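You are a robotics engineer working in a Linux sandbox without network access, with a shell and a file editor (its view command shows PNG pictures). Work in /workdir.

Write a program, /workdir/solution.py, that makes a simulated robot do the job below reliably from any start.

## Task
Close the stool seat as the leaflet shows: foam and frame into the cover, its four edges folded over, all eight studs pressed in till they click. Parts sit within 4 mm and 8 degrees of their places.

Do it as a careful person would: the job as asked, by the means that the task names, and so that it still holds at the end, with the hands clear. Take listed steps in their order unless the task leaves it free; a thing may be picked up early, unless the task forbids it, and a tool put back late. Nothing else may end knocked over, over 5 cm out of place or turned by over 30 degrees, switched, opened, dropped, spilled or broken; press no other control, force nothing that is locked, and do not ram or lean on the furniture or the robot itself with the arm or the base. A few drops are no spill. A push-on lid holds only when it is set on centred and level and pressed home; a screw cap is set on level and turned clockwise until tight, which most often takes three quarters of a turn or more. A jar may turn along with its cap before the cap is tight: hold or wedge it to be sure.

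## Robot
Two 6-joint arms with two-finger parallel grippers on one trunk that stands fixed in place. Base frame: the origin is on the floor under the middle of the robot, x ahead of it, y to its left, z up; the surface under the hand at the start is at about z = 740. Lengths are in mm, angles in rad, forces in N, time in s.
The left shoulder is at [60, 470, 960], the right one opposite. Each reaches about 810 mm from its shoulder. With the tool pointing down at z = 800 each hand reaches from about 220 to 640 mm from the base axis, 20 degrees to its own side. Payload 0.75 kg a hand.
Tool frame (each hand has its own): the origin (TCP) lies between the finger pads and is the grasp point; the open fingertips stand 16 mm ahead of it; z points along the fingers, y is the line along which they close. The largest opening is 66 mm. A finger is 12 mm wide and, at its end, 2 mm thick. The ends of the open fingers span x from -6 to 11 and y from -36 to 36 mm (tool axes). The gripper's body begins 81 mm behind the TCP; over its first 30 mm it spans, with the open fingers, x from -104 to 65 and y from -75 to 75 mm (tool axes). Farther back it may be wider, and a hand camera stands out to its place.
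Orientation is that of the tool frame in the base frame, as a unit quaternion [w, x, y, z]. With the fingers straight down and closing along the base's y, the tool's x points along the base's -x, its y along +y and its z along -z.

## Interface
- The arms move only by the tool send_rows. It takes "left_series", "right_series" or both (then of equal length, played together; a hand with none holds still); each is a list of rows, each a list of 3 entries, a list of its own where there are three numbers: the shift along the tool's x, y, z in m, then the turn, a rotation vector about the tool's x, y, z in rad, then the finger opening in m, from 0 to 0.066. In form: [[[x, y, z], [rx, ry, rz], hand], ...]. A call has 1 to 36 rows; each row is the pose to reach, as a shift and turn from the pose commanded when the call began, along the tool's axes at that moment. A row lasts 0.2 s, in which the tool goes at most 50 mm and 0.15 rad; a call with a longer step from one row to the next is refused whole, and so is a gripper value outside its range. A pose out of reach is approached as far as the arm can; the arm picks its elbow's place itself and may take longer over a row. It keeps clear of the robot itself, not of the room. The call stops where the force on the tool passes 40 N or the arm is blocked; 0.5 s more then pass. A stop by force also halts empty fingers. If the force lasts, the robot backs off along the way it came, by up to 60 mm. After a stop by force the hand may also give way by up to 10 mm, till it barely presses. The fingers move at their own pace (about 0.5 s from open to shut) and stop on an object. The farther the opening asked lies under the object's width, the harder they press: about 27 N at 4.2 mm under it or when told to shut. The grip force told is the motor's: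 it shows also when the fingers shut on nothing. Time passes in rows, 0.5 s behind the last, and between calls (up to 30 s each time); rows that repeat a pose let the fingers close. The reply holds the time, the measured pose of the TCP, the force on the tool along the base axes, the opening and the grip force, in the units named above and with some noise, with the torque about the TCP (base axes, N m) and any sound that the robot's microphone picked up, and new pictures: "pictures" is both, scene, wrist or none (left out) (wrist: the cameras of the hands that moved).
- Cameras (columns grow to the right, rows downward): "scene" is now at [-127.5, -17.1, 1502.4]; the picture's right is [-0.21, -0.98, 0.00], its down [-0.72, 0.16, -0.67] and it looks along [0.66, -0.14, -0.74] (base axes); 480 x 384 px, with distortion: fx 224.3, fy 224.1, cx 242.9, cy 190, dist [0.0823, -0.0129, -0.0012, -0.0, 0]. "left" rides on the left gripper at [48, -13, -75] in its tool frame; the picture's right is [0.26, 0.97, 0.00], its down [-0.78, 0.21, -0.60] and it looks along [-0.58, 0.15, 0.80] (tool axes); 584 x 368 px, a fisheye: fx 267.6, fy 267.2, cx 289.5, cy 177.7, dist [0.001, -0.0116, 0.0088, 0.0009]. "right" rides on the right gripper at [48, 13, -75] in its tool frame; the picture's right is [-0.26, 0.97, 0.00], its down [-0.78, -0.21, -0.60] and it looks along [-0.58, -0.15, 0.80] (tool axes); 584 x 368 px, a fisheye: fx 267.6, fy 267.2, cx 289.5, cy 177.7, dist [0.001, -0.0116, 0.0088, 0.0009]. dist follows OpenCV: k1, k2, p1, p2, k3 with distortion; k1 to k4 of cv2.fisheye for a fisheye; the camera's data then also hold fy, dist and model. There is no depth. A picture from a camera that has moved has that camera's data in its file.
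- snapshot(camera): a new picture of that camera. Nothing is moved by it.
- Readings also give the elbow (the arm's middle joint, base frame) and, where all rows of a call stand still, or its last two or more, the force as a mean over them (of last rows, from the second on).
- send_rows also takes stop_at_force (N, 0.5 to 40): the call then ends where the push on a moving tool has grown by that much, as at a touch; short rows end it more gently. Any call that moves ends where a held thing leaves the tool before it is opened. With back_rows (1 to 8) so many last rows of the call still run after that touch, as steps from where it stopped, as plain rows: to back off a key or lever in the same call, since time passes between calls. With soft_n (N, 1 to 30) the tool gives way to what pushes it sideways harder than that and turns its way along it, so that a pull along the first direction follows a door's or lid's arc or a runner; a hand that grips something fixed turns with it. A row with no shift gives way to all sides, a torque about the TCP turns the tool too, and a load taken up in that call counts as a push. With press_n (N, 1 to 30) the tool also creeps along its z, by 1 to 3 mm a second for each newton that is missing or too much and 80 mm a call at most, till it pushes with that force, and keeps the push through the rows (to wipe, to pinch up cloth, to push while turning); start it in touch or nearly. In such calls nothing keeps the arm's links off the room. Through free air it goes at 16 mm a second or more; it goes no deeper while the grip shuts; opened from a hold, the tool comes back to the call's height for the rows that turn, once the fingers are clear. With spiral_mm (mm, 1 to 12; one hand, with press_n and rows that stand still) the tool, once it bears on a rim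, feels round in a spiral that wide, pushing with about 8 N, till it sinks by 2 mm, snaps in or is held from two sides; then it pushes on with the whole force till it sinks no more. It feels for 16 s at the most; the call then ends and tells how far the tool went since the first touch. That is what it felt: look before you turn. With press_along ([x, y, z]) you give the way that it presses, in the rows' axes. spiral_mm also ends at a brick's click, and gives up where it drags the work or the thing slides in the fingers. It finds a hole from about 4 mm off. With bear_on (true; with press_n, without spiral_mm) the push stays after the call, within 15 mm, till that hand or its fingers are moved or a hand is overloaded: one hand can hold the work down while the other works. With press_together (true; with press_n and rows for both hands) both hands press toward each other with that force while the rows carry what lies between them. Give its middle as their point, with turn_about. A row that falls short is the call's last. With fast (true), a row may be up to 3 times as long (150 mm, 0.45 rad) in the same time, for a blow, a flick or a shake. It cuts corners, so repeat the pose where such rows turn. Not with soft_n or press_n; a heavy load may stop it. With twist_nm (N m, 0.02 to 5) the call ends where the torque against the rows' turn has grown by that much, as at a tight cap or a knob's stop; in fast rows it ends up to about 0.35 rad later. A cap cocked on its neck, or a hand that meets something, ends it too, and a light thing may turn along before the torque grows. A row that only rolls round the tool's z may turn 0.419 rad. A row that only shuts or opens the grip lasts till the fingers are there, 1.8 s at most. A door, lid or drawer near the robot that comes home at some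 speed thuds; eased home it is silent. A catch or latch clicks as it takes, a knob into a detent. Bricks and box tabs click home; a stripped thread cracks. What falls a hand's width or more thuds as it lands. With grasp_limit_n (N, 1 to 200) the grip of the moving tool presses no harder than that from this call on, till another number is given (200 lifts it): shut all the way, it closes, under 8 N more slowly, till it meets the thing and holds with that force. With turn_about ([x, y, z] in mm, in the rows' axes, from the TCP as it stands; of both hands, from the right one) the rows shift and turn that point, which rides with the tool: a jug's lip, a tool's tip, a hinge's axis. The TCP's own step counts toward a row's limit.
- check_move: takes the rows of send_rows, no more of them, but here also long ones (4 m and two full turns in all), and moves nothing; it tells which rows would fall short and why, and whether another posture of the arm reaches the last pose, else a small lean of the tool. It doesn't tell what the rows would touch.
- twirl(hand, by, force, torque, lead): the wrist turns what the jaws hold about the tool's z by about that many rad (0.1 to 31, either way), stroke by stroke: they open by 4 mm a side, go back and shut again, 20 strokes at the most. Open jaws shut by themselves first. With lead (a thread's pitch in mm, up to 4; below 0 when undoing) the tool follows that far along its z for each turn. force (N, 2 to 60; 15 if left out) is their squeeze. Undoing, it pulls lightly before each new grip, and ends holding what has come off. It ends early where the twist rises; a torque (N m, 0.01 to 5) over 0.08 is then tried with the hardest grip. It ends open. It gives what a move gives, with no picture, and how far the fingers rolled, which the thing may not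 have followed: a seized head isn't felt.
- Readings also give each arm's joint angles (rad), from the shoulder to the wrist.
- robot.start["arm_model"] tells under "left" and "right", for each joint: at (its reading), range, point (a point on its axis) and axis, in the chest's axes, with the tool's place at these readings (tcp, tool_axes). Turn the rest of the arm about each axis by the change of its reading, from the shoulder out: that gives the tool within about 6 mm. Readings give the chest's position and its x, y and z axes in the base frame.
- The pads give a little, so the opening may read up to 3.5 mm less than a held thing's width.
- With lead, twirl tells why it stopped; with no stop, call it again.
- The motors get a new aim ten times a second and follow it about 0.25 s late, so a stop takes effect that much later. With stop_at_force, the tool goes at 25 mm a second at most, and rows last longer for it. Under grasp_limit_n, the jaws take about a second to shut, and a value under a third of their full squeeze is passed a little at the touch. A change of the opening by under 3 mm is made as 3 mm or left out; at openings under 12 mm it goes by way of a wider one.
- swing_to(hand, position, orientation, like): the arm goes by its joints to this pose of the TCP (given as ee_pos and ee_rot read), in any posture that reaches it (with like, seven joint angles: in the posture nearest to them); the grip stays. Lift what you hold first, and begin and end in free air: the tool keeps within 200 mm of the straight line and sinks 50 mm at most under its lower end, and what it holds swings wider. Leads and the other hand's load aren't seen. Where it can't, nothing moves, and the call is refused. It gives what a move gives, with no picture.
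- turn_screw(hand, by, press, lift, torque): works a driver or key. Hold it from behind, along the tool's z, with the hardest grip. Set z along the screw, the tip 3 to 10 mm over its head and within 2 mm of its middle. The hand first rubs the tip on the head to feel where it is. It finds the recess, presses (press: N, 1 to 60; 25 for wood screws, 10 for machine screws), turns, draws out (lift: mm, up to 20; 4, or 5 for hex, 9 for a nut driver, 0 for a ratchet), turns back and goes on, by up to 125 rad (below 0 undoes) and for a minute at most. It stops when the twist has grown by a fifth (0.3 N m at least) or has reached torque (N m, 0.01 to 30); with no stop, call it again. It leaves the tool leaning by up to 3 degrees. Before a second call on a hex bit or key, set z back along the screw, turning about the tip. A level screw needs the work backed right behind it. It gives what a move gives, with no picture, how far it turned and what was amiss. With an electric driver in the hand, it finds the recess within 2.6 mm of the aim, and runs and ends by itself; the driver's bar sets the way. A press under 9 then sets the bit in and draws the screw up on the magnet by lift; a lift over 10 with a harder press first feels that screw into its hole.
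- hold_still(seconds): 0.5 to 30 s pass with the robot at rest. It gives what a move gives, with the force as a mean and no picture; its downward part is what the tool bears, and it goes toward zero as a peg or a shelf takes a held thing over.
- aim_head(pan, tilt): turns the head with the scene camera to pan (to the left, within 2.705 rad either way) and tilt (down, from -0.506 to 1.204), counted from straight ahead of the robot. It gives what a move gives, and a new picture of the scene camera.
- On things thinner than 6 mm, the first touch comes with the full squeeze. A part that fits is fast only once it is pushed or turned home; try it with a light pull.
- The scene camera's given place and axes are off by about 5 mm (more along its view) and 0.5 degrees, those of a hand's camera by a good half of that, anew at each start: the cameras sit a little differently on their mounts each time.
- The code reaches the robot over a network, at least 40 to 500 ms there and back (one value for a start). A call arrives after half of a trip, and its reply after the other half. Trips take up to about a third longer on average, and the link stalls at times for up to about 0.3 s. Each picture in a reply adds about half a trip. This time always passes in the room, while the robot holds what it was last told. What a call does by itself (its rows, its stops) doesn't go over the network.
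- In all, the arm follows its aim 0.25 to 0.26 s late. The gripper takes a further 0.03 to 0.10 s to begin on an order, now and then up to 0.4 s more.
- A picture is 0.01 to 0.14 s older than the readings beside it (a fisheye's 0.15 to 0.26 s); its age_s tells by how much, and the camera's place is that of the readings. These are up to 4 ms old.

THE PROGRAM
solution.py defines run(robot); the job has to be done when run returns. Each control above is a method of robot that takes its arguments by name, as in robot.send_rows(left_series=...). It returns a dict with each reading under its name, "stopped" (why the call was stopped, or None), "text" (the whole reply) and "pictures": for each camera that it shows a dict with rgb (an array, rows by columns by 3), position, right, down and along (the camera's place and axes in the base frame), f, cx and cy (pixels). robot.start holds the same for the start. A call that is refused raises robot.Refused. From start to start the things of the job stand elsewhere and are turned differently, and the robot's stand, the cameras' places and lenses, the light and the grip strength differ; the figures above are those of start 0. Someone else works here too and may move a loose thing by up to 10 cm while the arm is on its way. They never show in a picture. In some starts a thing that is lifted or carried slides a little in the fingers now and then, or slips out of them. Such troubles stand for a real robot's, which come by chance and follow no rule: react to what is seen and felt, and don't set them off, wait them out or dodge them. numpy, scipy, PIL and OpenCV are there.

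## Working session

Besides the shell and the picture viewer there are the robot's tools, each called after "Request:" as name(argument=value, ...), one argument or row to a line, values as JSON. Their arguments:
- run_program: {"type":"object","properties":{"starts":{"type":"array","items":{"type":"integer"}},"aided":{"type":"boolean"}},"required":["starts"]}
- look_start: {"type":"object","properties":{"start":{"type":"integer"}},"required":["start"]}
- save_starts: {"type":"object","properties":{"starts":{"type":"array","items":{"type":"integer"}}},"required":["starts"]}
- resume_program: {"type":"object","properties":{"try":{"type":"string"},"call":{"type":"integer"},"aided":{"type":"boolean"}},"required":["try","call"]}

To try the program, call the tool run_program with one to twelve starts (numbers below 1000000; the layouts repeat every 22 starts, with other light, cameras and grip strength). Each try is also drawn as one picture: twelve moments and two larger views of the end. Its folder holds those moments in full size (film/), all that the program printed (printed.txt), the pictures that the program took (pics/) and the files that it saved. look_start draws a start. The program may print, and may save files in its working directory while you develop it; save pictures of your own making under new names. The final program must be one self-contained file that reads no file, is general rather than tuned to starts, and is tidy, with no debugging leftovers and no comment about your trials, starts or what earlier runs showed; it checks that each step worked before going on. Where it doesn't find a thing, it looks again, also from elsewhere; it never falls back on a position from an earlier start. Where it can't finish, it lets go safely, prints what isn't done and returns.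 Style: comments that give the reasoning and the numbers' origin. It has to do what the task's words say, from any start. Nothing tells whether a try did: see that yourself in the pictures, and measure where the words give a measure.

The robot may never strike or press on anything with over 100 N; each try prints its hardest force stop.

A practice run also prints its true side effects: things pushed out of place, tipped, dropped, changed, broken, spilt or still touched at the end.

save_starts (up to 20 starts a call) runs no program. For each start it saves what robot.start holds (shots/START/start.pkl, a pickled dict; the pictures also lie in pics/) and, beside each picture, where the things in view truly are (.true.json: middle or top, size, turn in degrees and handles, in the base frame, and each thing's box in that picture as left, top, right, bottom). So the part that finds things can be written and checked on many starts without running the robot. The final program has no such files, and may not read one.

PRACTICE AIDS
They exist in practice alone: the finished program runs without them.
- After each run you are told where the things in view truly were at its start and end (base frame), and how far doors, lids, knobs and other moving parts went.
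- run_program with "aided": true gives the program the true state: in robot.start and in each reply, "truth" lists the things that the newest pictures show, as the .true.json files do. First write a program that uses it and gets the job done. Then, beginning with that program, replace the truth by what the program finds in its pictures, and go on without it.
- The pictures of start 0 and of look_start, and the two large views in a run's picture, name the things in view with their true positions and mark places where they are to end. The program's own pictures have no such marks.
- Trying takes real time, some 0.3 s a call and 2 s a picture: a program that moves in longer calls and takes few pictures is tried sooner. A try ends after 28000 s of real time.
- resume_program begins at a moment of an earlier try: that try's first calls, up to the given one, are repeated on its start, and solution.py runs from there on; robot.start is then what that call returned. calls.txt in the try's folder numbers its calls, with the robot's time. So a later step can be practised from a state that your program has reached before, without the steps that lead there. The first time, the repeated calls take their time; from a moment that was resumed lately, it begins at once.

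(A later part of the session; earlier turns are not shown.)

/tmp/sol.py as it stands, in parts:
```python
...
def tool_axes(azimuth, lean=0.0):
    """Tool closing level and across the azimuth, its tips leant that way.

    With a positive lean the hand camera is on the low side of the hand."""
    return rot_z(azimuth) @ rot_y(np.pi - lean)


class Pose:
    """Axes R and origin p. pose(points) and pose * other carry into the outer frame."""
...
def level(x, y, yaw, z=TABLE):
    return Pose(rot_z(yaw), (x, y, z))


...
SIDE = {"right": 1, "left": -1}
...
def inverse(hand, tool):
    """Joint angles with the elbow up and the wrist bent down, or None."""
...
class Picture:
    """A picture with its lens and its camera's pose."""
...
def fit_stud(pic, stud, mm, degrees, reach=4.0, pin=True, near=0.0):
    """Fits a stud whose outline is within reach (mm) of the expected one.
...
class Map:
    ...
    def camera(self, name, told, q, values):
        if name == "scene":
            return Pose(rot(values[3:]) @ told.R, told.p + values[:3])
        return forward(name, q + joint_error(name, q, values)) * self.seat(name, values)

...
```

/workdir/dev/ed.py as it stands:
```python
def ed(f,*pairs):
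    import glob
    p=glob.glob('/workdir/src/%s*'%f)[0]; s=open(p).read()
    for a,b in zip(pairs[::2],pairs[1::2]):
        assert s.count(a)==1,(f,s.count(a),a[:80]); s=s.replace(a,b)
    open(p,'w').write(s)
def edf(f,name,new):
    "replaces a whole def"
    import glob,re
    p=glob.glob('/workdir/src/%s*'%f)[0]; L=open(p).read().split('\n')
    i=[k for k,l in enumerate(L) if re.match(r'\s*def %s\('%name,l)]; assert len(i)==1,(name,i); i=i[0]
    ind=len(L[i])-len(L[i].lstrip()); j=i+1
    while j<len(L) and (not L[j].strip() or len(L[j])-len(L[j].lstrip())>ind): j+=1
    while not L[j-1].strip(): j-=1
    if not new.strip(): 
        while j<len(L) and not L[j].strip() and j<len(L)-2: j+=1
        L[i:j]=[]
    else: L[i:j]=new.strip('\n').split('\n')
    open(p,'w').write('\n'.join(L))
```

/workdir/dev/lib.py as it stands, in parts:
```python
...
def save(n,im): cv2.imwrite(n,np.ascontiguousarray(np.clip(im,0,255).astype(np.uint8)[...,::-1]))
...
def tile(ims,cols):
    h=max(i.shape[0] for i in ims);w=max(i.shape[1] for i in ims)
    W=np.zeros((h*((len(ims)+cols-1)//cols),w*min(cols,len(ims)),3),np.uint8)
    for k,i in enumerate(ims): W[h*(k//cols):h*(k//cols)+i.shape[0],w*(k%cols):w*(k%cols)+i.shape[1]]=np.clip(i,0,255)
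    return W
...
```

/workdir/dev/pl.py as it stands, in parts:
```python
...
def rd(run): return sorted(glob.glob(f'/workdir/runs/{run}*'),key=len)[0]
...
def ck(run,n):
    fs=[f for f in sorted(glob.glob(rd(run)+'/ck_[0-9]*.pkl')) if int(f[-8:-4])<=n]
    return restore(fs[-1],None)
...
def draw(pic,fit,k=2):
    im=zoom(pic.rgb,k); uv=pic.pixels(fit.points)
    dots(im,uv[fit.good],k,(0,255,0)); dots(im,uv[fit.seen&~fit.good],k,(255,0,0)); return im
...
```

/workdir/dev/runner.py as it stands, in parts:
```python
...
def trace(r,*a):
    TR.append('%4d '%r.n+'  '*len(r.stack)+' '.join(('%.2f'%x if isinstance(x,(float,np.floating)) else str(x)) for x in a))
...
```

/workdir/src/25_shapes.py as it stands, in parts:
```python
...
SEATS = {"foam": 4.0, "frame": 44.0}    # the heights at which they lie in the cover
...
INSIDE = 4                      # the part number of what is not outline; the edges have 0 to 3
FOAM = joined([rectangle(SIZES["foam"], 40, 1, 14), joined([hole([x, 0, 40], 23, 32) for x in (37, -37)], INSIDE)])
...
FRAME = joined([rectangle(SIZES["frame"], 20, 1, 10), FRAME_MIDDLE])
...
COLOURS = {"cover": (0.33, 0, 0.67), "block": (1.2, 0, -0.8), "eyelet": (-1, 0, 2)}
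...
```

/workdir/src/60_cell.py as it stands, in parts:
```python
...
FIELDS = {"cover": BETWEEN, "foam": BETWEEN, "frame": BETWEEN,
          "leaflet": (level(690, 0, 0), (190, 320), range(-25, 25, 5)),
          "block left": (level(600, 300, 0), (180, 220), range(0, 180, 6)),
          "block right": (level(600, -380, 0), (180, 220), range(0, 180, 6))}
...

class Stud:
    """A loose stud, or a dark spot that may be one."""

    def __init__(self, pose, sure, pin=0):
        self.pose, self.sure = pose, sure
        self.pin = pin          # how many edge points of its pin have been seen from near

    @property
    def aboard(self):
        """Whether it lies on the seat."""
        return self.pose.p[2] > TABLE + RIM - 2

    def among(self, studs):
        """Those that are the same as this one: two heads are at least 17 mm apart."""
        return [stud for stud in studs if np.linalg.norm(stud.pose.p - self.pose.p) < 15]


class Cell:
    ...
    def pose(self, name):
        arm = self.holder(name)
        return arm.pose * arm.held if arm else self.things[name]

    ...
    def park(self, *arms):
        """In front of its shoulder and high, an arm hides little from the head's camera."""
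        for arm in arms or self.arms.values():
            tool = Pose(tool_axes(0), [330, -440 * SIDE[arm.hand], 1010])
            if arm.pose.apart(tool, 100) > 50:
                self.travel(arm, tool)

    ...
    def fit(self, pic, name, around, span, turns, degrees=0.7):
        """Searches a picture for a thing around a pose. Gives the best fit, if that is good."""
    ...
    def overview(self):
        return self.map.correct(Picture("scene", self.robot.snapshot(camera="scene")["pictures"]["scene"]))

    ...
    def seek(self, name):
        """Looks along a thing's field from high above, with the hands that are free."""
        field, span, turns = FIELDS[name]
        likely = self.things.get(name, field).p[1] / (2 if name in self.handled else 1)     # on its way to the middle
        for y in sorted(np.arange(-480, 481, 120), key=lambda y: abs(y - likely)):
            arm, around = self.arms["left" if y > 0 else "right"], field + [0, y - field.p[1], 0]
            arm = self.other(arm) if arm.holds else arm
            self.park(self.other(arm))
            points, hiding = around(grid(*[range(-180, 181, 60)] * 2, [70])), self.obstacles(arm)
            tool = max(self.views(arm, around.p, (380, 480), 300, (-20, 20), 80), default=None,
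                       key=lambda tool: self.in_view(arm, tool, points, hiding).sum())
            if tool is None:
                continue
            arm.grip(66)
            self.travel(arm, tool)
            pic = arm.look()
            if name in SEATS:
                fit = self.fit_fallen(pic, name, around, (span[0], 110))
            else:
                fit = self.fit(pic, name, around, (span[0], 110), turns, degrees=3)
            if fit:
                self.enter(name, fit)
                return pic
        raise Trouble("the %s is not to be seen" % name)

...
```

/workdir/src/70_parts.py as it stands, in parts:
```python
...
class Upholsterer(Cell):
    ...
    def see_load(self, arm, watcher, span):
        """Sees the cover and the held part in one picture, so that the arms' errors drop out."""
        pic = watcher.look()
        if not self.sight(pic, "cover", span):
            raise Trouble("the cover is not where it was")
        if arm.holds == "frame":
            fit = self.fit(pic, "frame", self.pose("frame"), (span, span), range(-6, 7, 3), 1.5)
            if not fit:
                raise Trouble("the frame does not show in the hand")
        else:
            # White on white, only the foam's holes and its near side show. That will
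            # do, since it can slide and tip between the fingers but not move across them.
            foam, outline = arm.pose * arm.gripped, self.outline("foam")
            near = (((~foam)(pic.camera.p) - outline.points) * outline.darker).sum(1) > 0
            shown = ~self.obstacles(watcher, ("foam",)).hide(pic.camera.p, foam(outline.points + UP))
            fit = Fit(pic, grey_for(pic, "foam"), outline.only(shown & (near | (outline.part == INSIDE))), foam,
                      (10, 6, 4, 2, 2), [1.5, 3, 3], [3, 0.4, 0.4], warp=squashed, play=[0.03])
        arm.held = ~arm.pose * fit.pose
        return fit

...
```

View /workdir/view/a.png

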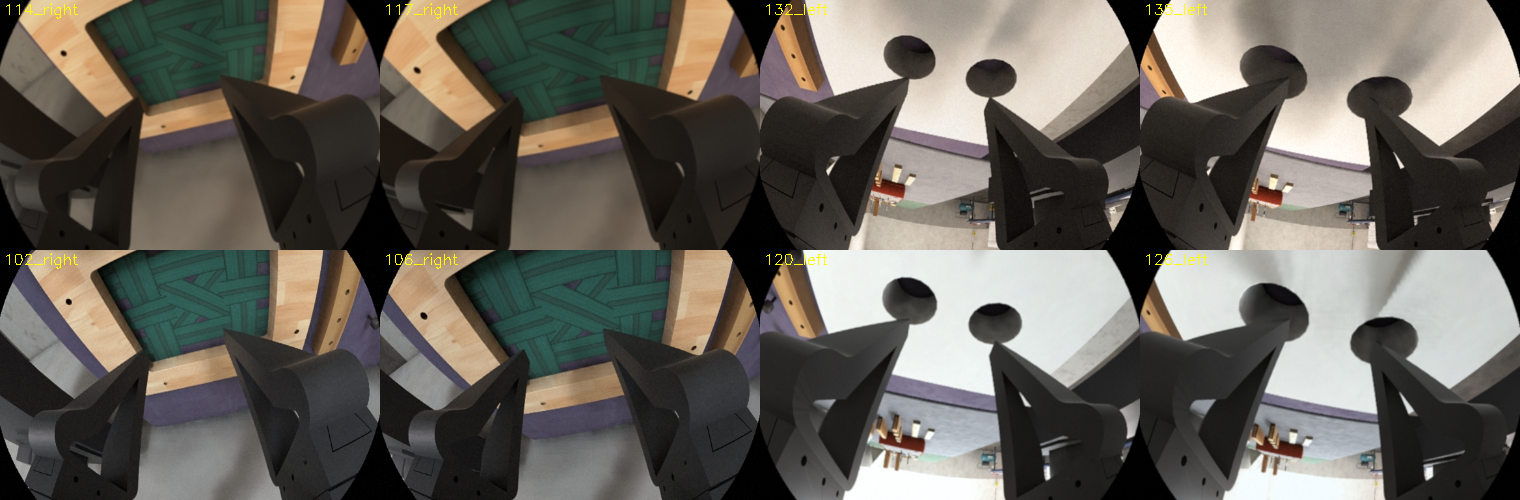

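```bash
cd /workdir/dev && cat > t_conf.py <<'E'
from pl import *
from PIL import Image
def load(f):
    d=json.load(open(f[:-4]+'.json')); d['rgb']=np.array(Image.open(f).convert('RGB')); return Picture('scene',d)
def cell():
    c=ck('075_start215',10); c.things={}
    return c
if __name__=='__main__':
    c=cell()
    for a in c.arms.values():
        a.read=inverse(a.hand,Pose(tool_axes(0),[330,-440*SIDE[a.hand],1010]))
    W={'red':(1,0,0),'mix':(0.33,0,0.67),'blue':(0,0,1)}
    for d in sys.argv[1:]:
        fs=sorted(glob.glob(rd(d)+'/pics/*_scene.png'))
        fs=[f for f in fs if 5<int(f.split('/')[-1].split('_')[0])<125]
        for f in fs[:1]+fs[-6:]:
            pic=load(f); out=[]
            for k,w in W.items():
                COLOURS['foam']=w
                l=c.fit(pic,'foam',level(420,330,0),(190,310),range(0,180,5)); r=c.fit(pic,'foam',level(420,-330,0),(190,310),range(0,180,5))
                out.append('%s %s | %s'%(k,*('   -        ' if not x else '%3d/%3d y%4.0f'%(x.count,x.seen.sum(),x.pose.p[1]) for x in (l,r))))
            print(d,f.split('/')[-1][:3],'   '.join(out))
E
timeout 550 python3 t_conf.py 083_start239 083_start243 083_start240 082_start222
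```

```text
083_start239 007 red 234/234 y 325 | 170/234 y-378   mix 234/234 y 325 | 170/234 y-378   blue 234/234 y 325 | 170/234 y-378
083_start239 085 red 190/234 y 325 | 170/234 y-378   mix 190/234 y 325 | 170/234 y-378   blue 190/234 y 325 | 170/234 y-378
083_start239 097 red 230/234 y 325 | 171/234 y-377   mix 228/234 y 325 | 170/234 y-378   blue 228/234 y 325 | 170/234 y-378
083_start239 100 red 154/234 y 325 | 170/234 y-377   mix 154/234 y 325 | 170/234 y-378   blue 154/234 y 325 | 170/234 y-378
083_start239 111 red 230/234 y 325 | 171/234 y-377   mix 230/234 y 325 | 170/234 y-378   blue 230/234 y 325 | 170/234 y-378
083_start239 115 red 230/234 y 325 | 153/234 y-377   mix 230/234 y 325 | 158/234 y-378   blue 230/234 y 325 | 158/234 y-378
083_start239 118 red 230/234 y 325 | 147/234 y-377   mix 230/234 y 325 | 147/234 y-378   blue 229/234 y 325 | 146/234 y-378
083_start243 007 red 224/234 y 291 | 149/234 y-324   mix 223/234 y 291 | 147/234 y-324   blue 223/234 y 291 | 146/234 y-324
083_start243 087 red 146/234 y 292 | 148/234 y-324   mix 146/234 y 292 | 146/234 y-324   blue 147/234 y 292 | 144/234 y-324
083_start243 099 red 228/234 y 291 |    -           mix 228/234 y 291 |    -           blue 229/234 y 291 |    -        
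083_start243 103 red 229/234 y 291 |    -           mix 229/234 y 291 |    -           blue 229/234 y 291 |    -        
083_start243 107 red 230/234 y 291 |    -           mix 230/234 y 291 |    -           blue 230/234 y 291 |    -        
083_start243 116 red 229/234 y 291 |    -           mix 229/234 y 291 |    -           blue 228/234 y 291 |    -        
083_start243 117 red 229/234 y 291 |    -           mix 230/234 y 291 |    -           blue 229/234 y 291 |    -        
083_start240 007 red 234/234 y 405 | 170/234 y-358   mix 234/234 y 405 | 170/234 y-358   blue 234/234 y 405 | 170/234 y-358
083_start240 062 red 234/234 y 405 | 170/234 y-358   mix 234/234 y 405 | 170/234 y-358   blue 234/234 y 405 | 170/234 y-358
083_start240 063 red 234/234 y 405 | 170/234 y-358   mix 234/234 y 405 | 170/234 y-358   blue 234/234 y 405 | 170/234 y-358
083_start240 064 red 234/234 y 405 | 170/234 y-358   mix 234/234 y 405 | 170/234 y-358   blue 234/234 y 405 | 170/234 y-358
083_start240 089 red 234/234 y 405 | 170/234 y-358   mix 234/234 y 405 | 170/234 y-358   blue 234/234 y 405 | 169/234 y-358
083_start240 094 red 234/234 y 405 | 134/234 y -32   mix 234/234 y 405 | 135/234 y -32   blue 234/234 y 405 | 135/234 y -32
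083_start240 106 red 234/234 y 405 | 167/234 y-358   mix 234/234 y 405 | 166/234 y-358   blue 234/234 y 405 | 165/234 y-358
082_start222 008 red 234/234 y 330 | 148/212 y-333   mix 234/234 y 330 | 148/212 y-334   blue 234/234 y 330 | 144/212 y-333
082_start222 062 red 234/234 y 330 | 148/212 y-333   mix 234/234 y 330 | 148/212 y-334   blue 234/234 y 330 | 142/234 y -36
082_start222 063 red 233/234 y 330 | 148/212 y-333   mix 234/234 y 330 | 148/212 y-334   blue 234/234 y 330 | 144/212 y-333
082_start222 064 red 234/234 y 330 | 148/212 y-333   mix 234/234 y 330 | 148/212 y-334   blue 234/234 y 330 | 144/212 y-333
082_start222 081 red 234/234 y 330 | 148/212 y-333   mix 234/234 y 330 | 148/212 y-334   blue 234/234 y 330 | 144/212 y-333
082_start222 086 red 216/234 y 330 | 148/212 y-333   mix 216/234 y 330 | 148/212 y-333   blue 216/234 y 330 | 147/212 y-334
082_start222 099 red 234/234 y 330 | 148/212 y-333   mix 234/234 y 330 | 148/212 y-333   blue 234/234 y 330 | 148/212 y-333
```

```bash
cd /workdir/dev && cat > t_conf2.py <<'E'
from t_conf import *
c=cell()
for a in c.arms.values(): a.read=inverse(a.hand,Pose(tool_axes(0),[330,-440*SIDE[a.hand],1010]))
R={}
for d in sorted(glob.glob('/workdir/runs/069_*')+glob.glob('/workdir/runs/074_*')+glob.glob('/workdir/runs/08[23]_*')):
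    fs=[f for f in sorted(glob.glob(d+'/pics/*_scene.png')) if 5<int(f.split('/')[-1].split('_')[0])<70]
    pic=load(fs[-1])
    for name in 'foam','frame':
        for side in 1,-1:
            x=c.fit(pic,name,level(420,330*side,0),(190,310),range(0,180,5))
            if x: R.setdefault((name,side),[]).append((int(x.good[x.part==INSIDE].sum()),int(x.count),d[-3:]))
print((FOAM.part==INSIDE).sum(),(FRAME.part==INSIDE).sum(),len(FRAME.part))
for k,v in R.items(): print(k,len(v),sorted(v)[:6],'...',sorted(v)[-4:])
E
timeout 570 python3 t_conf2.py
```

```text
64 164 334
('foam', 1) 48 [(50, 220, '232'), (54, 224, '206'), (58, 217, '211'), (58, 228, '235'), (60, 230, '228'), (64, 197, '230')] ... [(64, 234, '242'), (64, 234, '259'), (64, 234, '281'), (64, 234, 't20')]
('foam', -1) 41 [(0, 116, '203'), (0, 127, '205'), (0, 128, '201'), (0, 128, '216'), (0, 128, '227'), (0, 129, '208')] ... [(1, 171, '211'), (1, 171, '239'), (2, 153, '226'), (3, 142, '242')]
('frame', -1) 48 [(84, 222, '235'), (87, 234, '241'), (88, 258, '228'), (100, 241, '201'), (103, 253, '243'), (110, 251, '202')] ... [(158, 290, '220'), (161, 287, '208'), (163, 301, '231'), (164, 290, '242')]
('frame', 1) 22 [(0, 136, '230'), (0, 143, '203'), (0, 162, '202'), (0, 164, 't21'), (0, 169, '223'), (0, 170, '207')] ... [(0, 170, '239'), (0, 170, '240'), (0, 170, '242'), (0, 170, '259')]
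```

```bash
cd /workdir && cat > /tmp/e3.py <<'E'
import sys; sys.path.insert(0,'/workdir/dev')
from ed import *
ed('60','''class Stud:
''','''def unmistaken(name, fit):
    """Foam and frame are of one size, so most of a hole or a side of the window has to show too."""
    return fit and (name not in SEATS or fit.good[fit.part == INSIDE].sum() > 20)


class Stud:
''','''            if not fit:
                self.park()
                pic = self.overview()
                fit = self.fit(pic, name, *FIELDS[name])
            if fit:
''','''            if not unmistaken(name, fit):
                self.park()
                pic = self.overview()
                fit = self.fit(pic, name, *FIELDS[name])
            if unmistaken(name, fit):
''','''turns, degrees=3)
            if fit:
''','''turns, degrees=3)
            if unmistaken(name, fit):
''')
E
python3 /tmp/e3.py; grep -n swing runs/083_start241/calls.txt | cut -d: -f2 | tr '\n' ';'; echo; ls runs/083_start241/pics | grep png | tr '\n' ' ' | cut -c1-3000 | tail -c 1500; ls runs/083_start241/film
```

```text
3 5.8 s swing_to;5 10.9 s swing_to;354 861.0 s swing_to;356 865.2 s swing_to;469 1091.5 s swing_to;470 1092.6 s swing_to;611 1391.0 s swing_to;615 1402.9 s swing_to;621 1420.5 s swing_to;622 1421.6 s swing_to;672 1539.4 s swing_to;674 1543.6 s swing_to;679 1558.1 s swing_to;681 1563.5 s swing_to;
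ng 124_right.png 130_scene.png 132_right.png 135_right.png 146_left.png 152_left.png 157_left.png 159_left.png 166_left.png 177_left.png 182_right.png 194_scene.png 196_right.png 205_scene.png 207_right.png 220_right.png 223_left.png 236_left.png 239_right.png 251_right.png 255_left.png 258_left.png 265_left.png 267_left.png 271_left.png 287_left.png 289_left.png 291_left.png 302_left.png 304_left.png 308_left.png 324_left.png 328_right.png 330_right.png 339_right.png 341_right.png 345_right.png 361_right.png 363_right.png 367_right.png 379_right.png 382_right.png 386_right.png 401_right.png 406_scene.png 408_left.png 410_left.png 416_left.png 418_left.png 422_left.png 438_left.png 440_left.png 442_left.png 451_left.png 453_left.png 460_left.png 475_left.png 478_right.png 480_right.png 482_right.png 487_right.png 489_right.png 495_right.png 497_right.png 501_right.png 517_right.png 520_right.png 524_scene.png 526_right.png 528_right.png 531_right.png 534_right.png 536_right.png 543_right.png 546_right.png 550_right.png 566_right.png 582_right.png 598_right.png 602_left.png 613_scene.png 616_right.png 631_left.png 651_left.png 665_right.png 672_scene.png 675_left.png 679_scene.png 682_left.png 695_right.png 715_left.png 724_scene.png 727_right.png 732_scene.png 734_left.png 738_scene.png 740_right.png 757_left.png 769_left.png 784_right.png 786_right.png 805_left.png 816_scene.png 819_right.png 820_scene.png 831_scene.png 834_left.png 843_right.png 851_left.png 861_right.png 
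00_0s.png
01_64s.png
02_131s.png
03_274s.png
04_452s.png
05_636s.png
06_871s.png
07_1159s.png
08_1427s.png
09_1564s.png
10_1740s.png
11_1865s.png
```

```bash
cd /workdir && python3 - <<'E'
import cv2,numpy as np,glob
names='602_left 616_right 631_left 651_left 665_right 675_left 682_left 695_right 715_left 727_right 734_left 740_right'.split()
ims=[]
for n in names:
    im=cv2.imread(f'/workdir/runs/083_start241/pics/{n}.png')[:260,90:500]; im=cv2.resize(im,(380,241)); cv2.putText(im,n,(3,14),0,.5,(0,255,255)); ims.append(im)
cv2.imwrite('/workdir/view/a.png',np.vstack([np.hstack(ims[i:i+4]) for i in (0,4,8)]))
E
```

```text
(no output)
```

View /workdir/view/a.png

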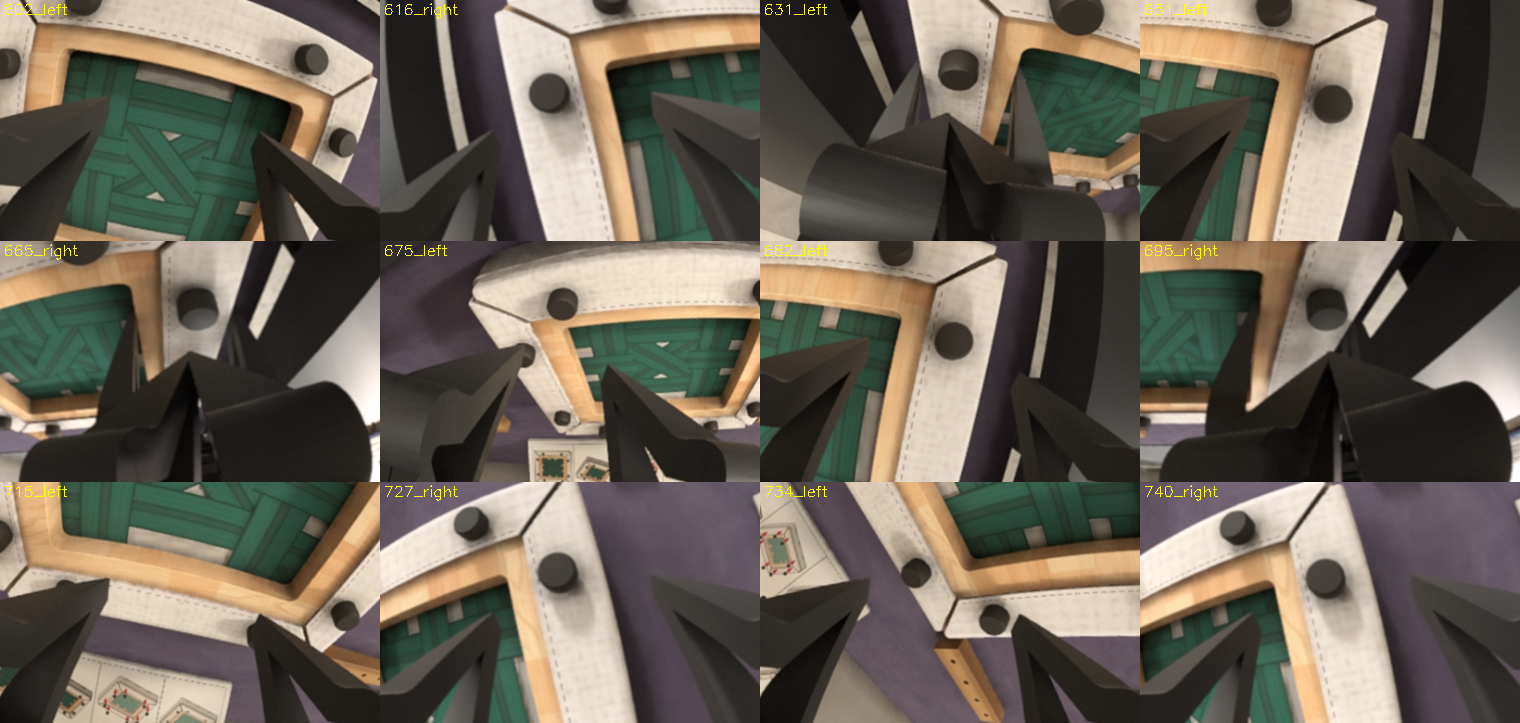

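```bash
cd /workdir/dev && cat > t_seat.py <<'E'
from pl import *
from PIL import Image
def load(run,n):
    f=rd(run)+'/pics/'+n+'.png'; d=json.load(open(f[:-4]+'.json')); d['rgb']=np.array(Image.open(f).convert('RGB')); return Picture(n.split('_')[1],d)
ims=[]
for n,(u,v) in ('665_right',(302.6,71)),('695_right',(291,73)),('727_right',(282,97)),('740_right',(290,104)),('631_left',(304,75)):
    pic=load('083_start241',n); xy=(np.array([u,v])-pic.c)/pic.f; t=np.linalg.norm(xy); ray=pic.camera.R@np.r_[np.sin(t)*xy/t,np.cos(t)]
    out=[]
    for d in range(105,175,5):
        f=fit_stud(pic,Pose(p=pic.camera.p+d*ray),[3,3,1.5],[2,2,0.01],6,pin=False); out.append((f.score,d,f))
    s,d,f=max(out,key=lambda o:o[0]); print(n,'best',round(s,1),d,f.count,f.pose.p,' '.join('%.0f'%o[0] for o in out))
    im=draw(pic,f,4); x,y=int(u*4),int(v*4); ims.append(im[y-150:y+150,x-150:x+150])
save('/workdir/view/a.png',tile(ims,5))
E
python3 t_seat.py
```

```text
665_right best 35.0 125 36 [255.17 -52.5  826.36] -4 4 22 32 35 31 19 2 -32 -2 -2 -3 -4 1
695_right best 33.1 125 35 [254.12 -51.91 827.06] -28 -0 18 29 33 30 20 2 -21 -1 -3 -3 -4 -2
727_right best 36.1 130 38 [479.04  85.71 823.35] -8 -2 -15 14 30 36 35 26 9 -18 -1 -4 -4 -5
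740_right best 36.0 130 38 [479.12  85.74 823.06] 3 -6 -13 13 29 36 34 26 11 -11 -2 -4 -6 -7
631_left best 34.7 130 36 [254.83  79.85 814.2 ] -6 -17 8 25 33 35 29 17 -2 0 0 3 -8 -6
```

View /workdir/view/a.png

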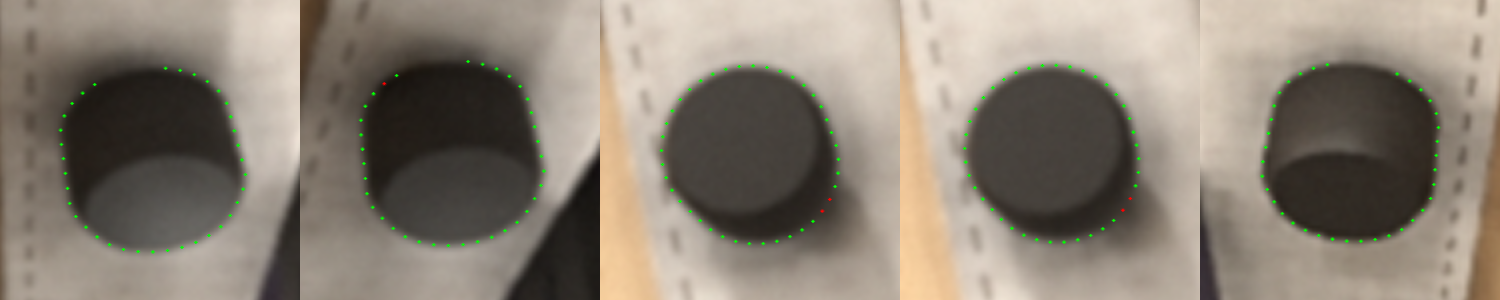

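```bash
cd /workdir && python3 - <<'E'
import re,glob,numpy as np
D=[];N=0
for f in glob.glob('runs/06[4-8]_*/trace.txt')+glob.glob('runs/07[15]_*/trace.txt'):
    s=open(f).read()
    for part in s.split(' press_stud ')[1:]:
        m=re.findall(r'see_seated -> \((\S+) (\S+) (\S+)',part)
        if 'TROUBLE in see_seated' in part.split('recover')[0]: N+=1; print(f,part[:1],len(m))
        if int(part[0])<4 and len(m)>=2:
            a,b=np.array(m[:2],float); D.append(np.r_[b-a])
D=np.array(D); r=np.hypot(D[:,0],D[:,1]); print(len(D),N,np.percentile(r,[50,75,90,97,100]).round(1),np.percentile(D[:,2],[0,5,50,95,100]).round(1))
E
grep -c "pressing a stud: a stud is not" runs/069_*/printed.txt runs/074_*/printed.txt runs/08[23]_*/printed.txt | grep -v ":0"
```

```text
runs/074_start219/printed.txt:1
runs/083_start241/printed.txt:2Traceback (most recent call last):
  File "<stdin>", line 8, in <module>
ValueError: invalid literal for int() with base 10: 't'
```

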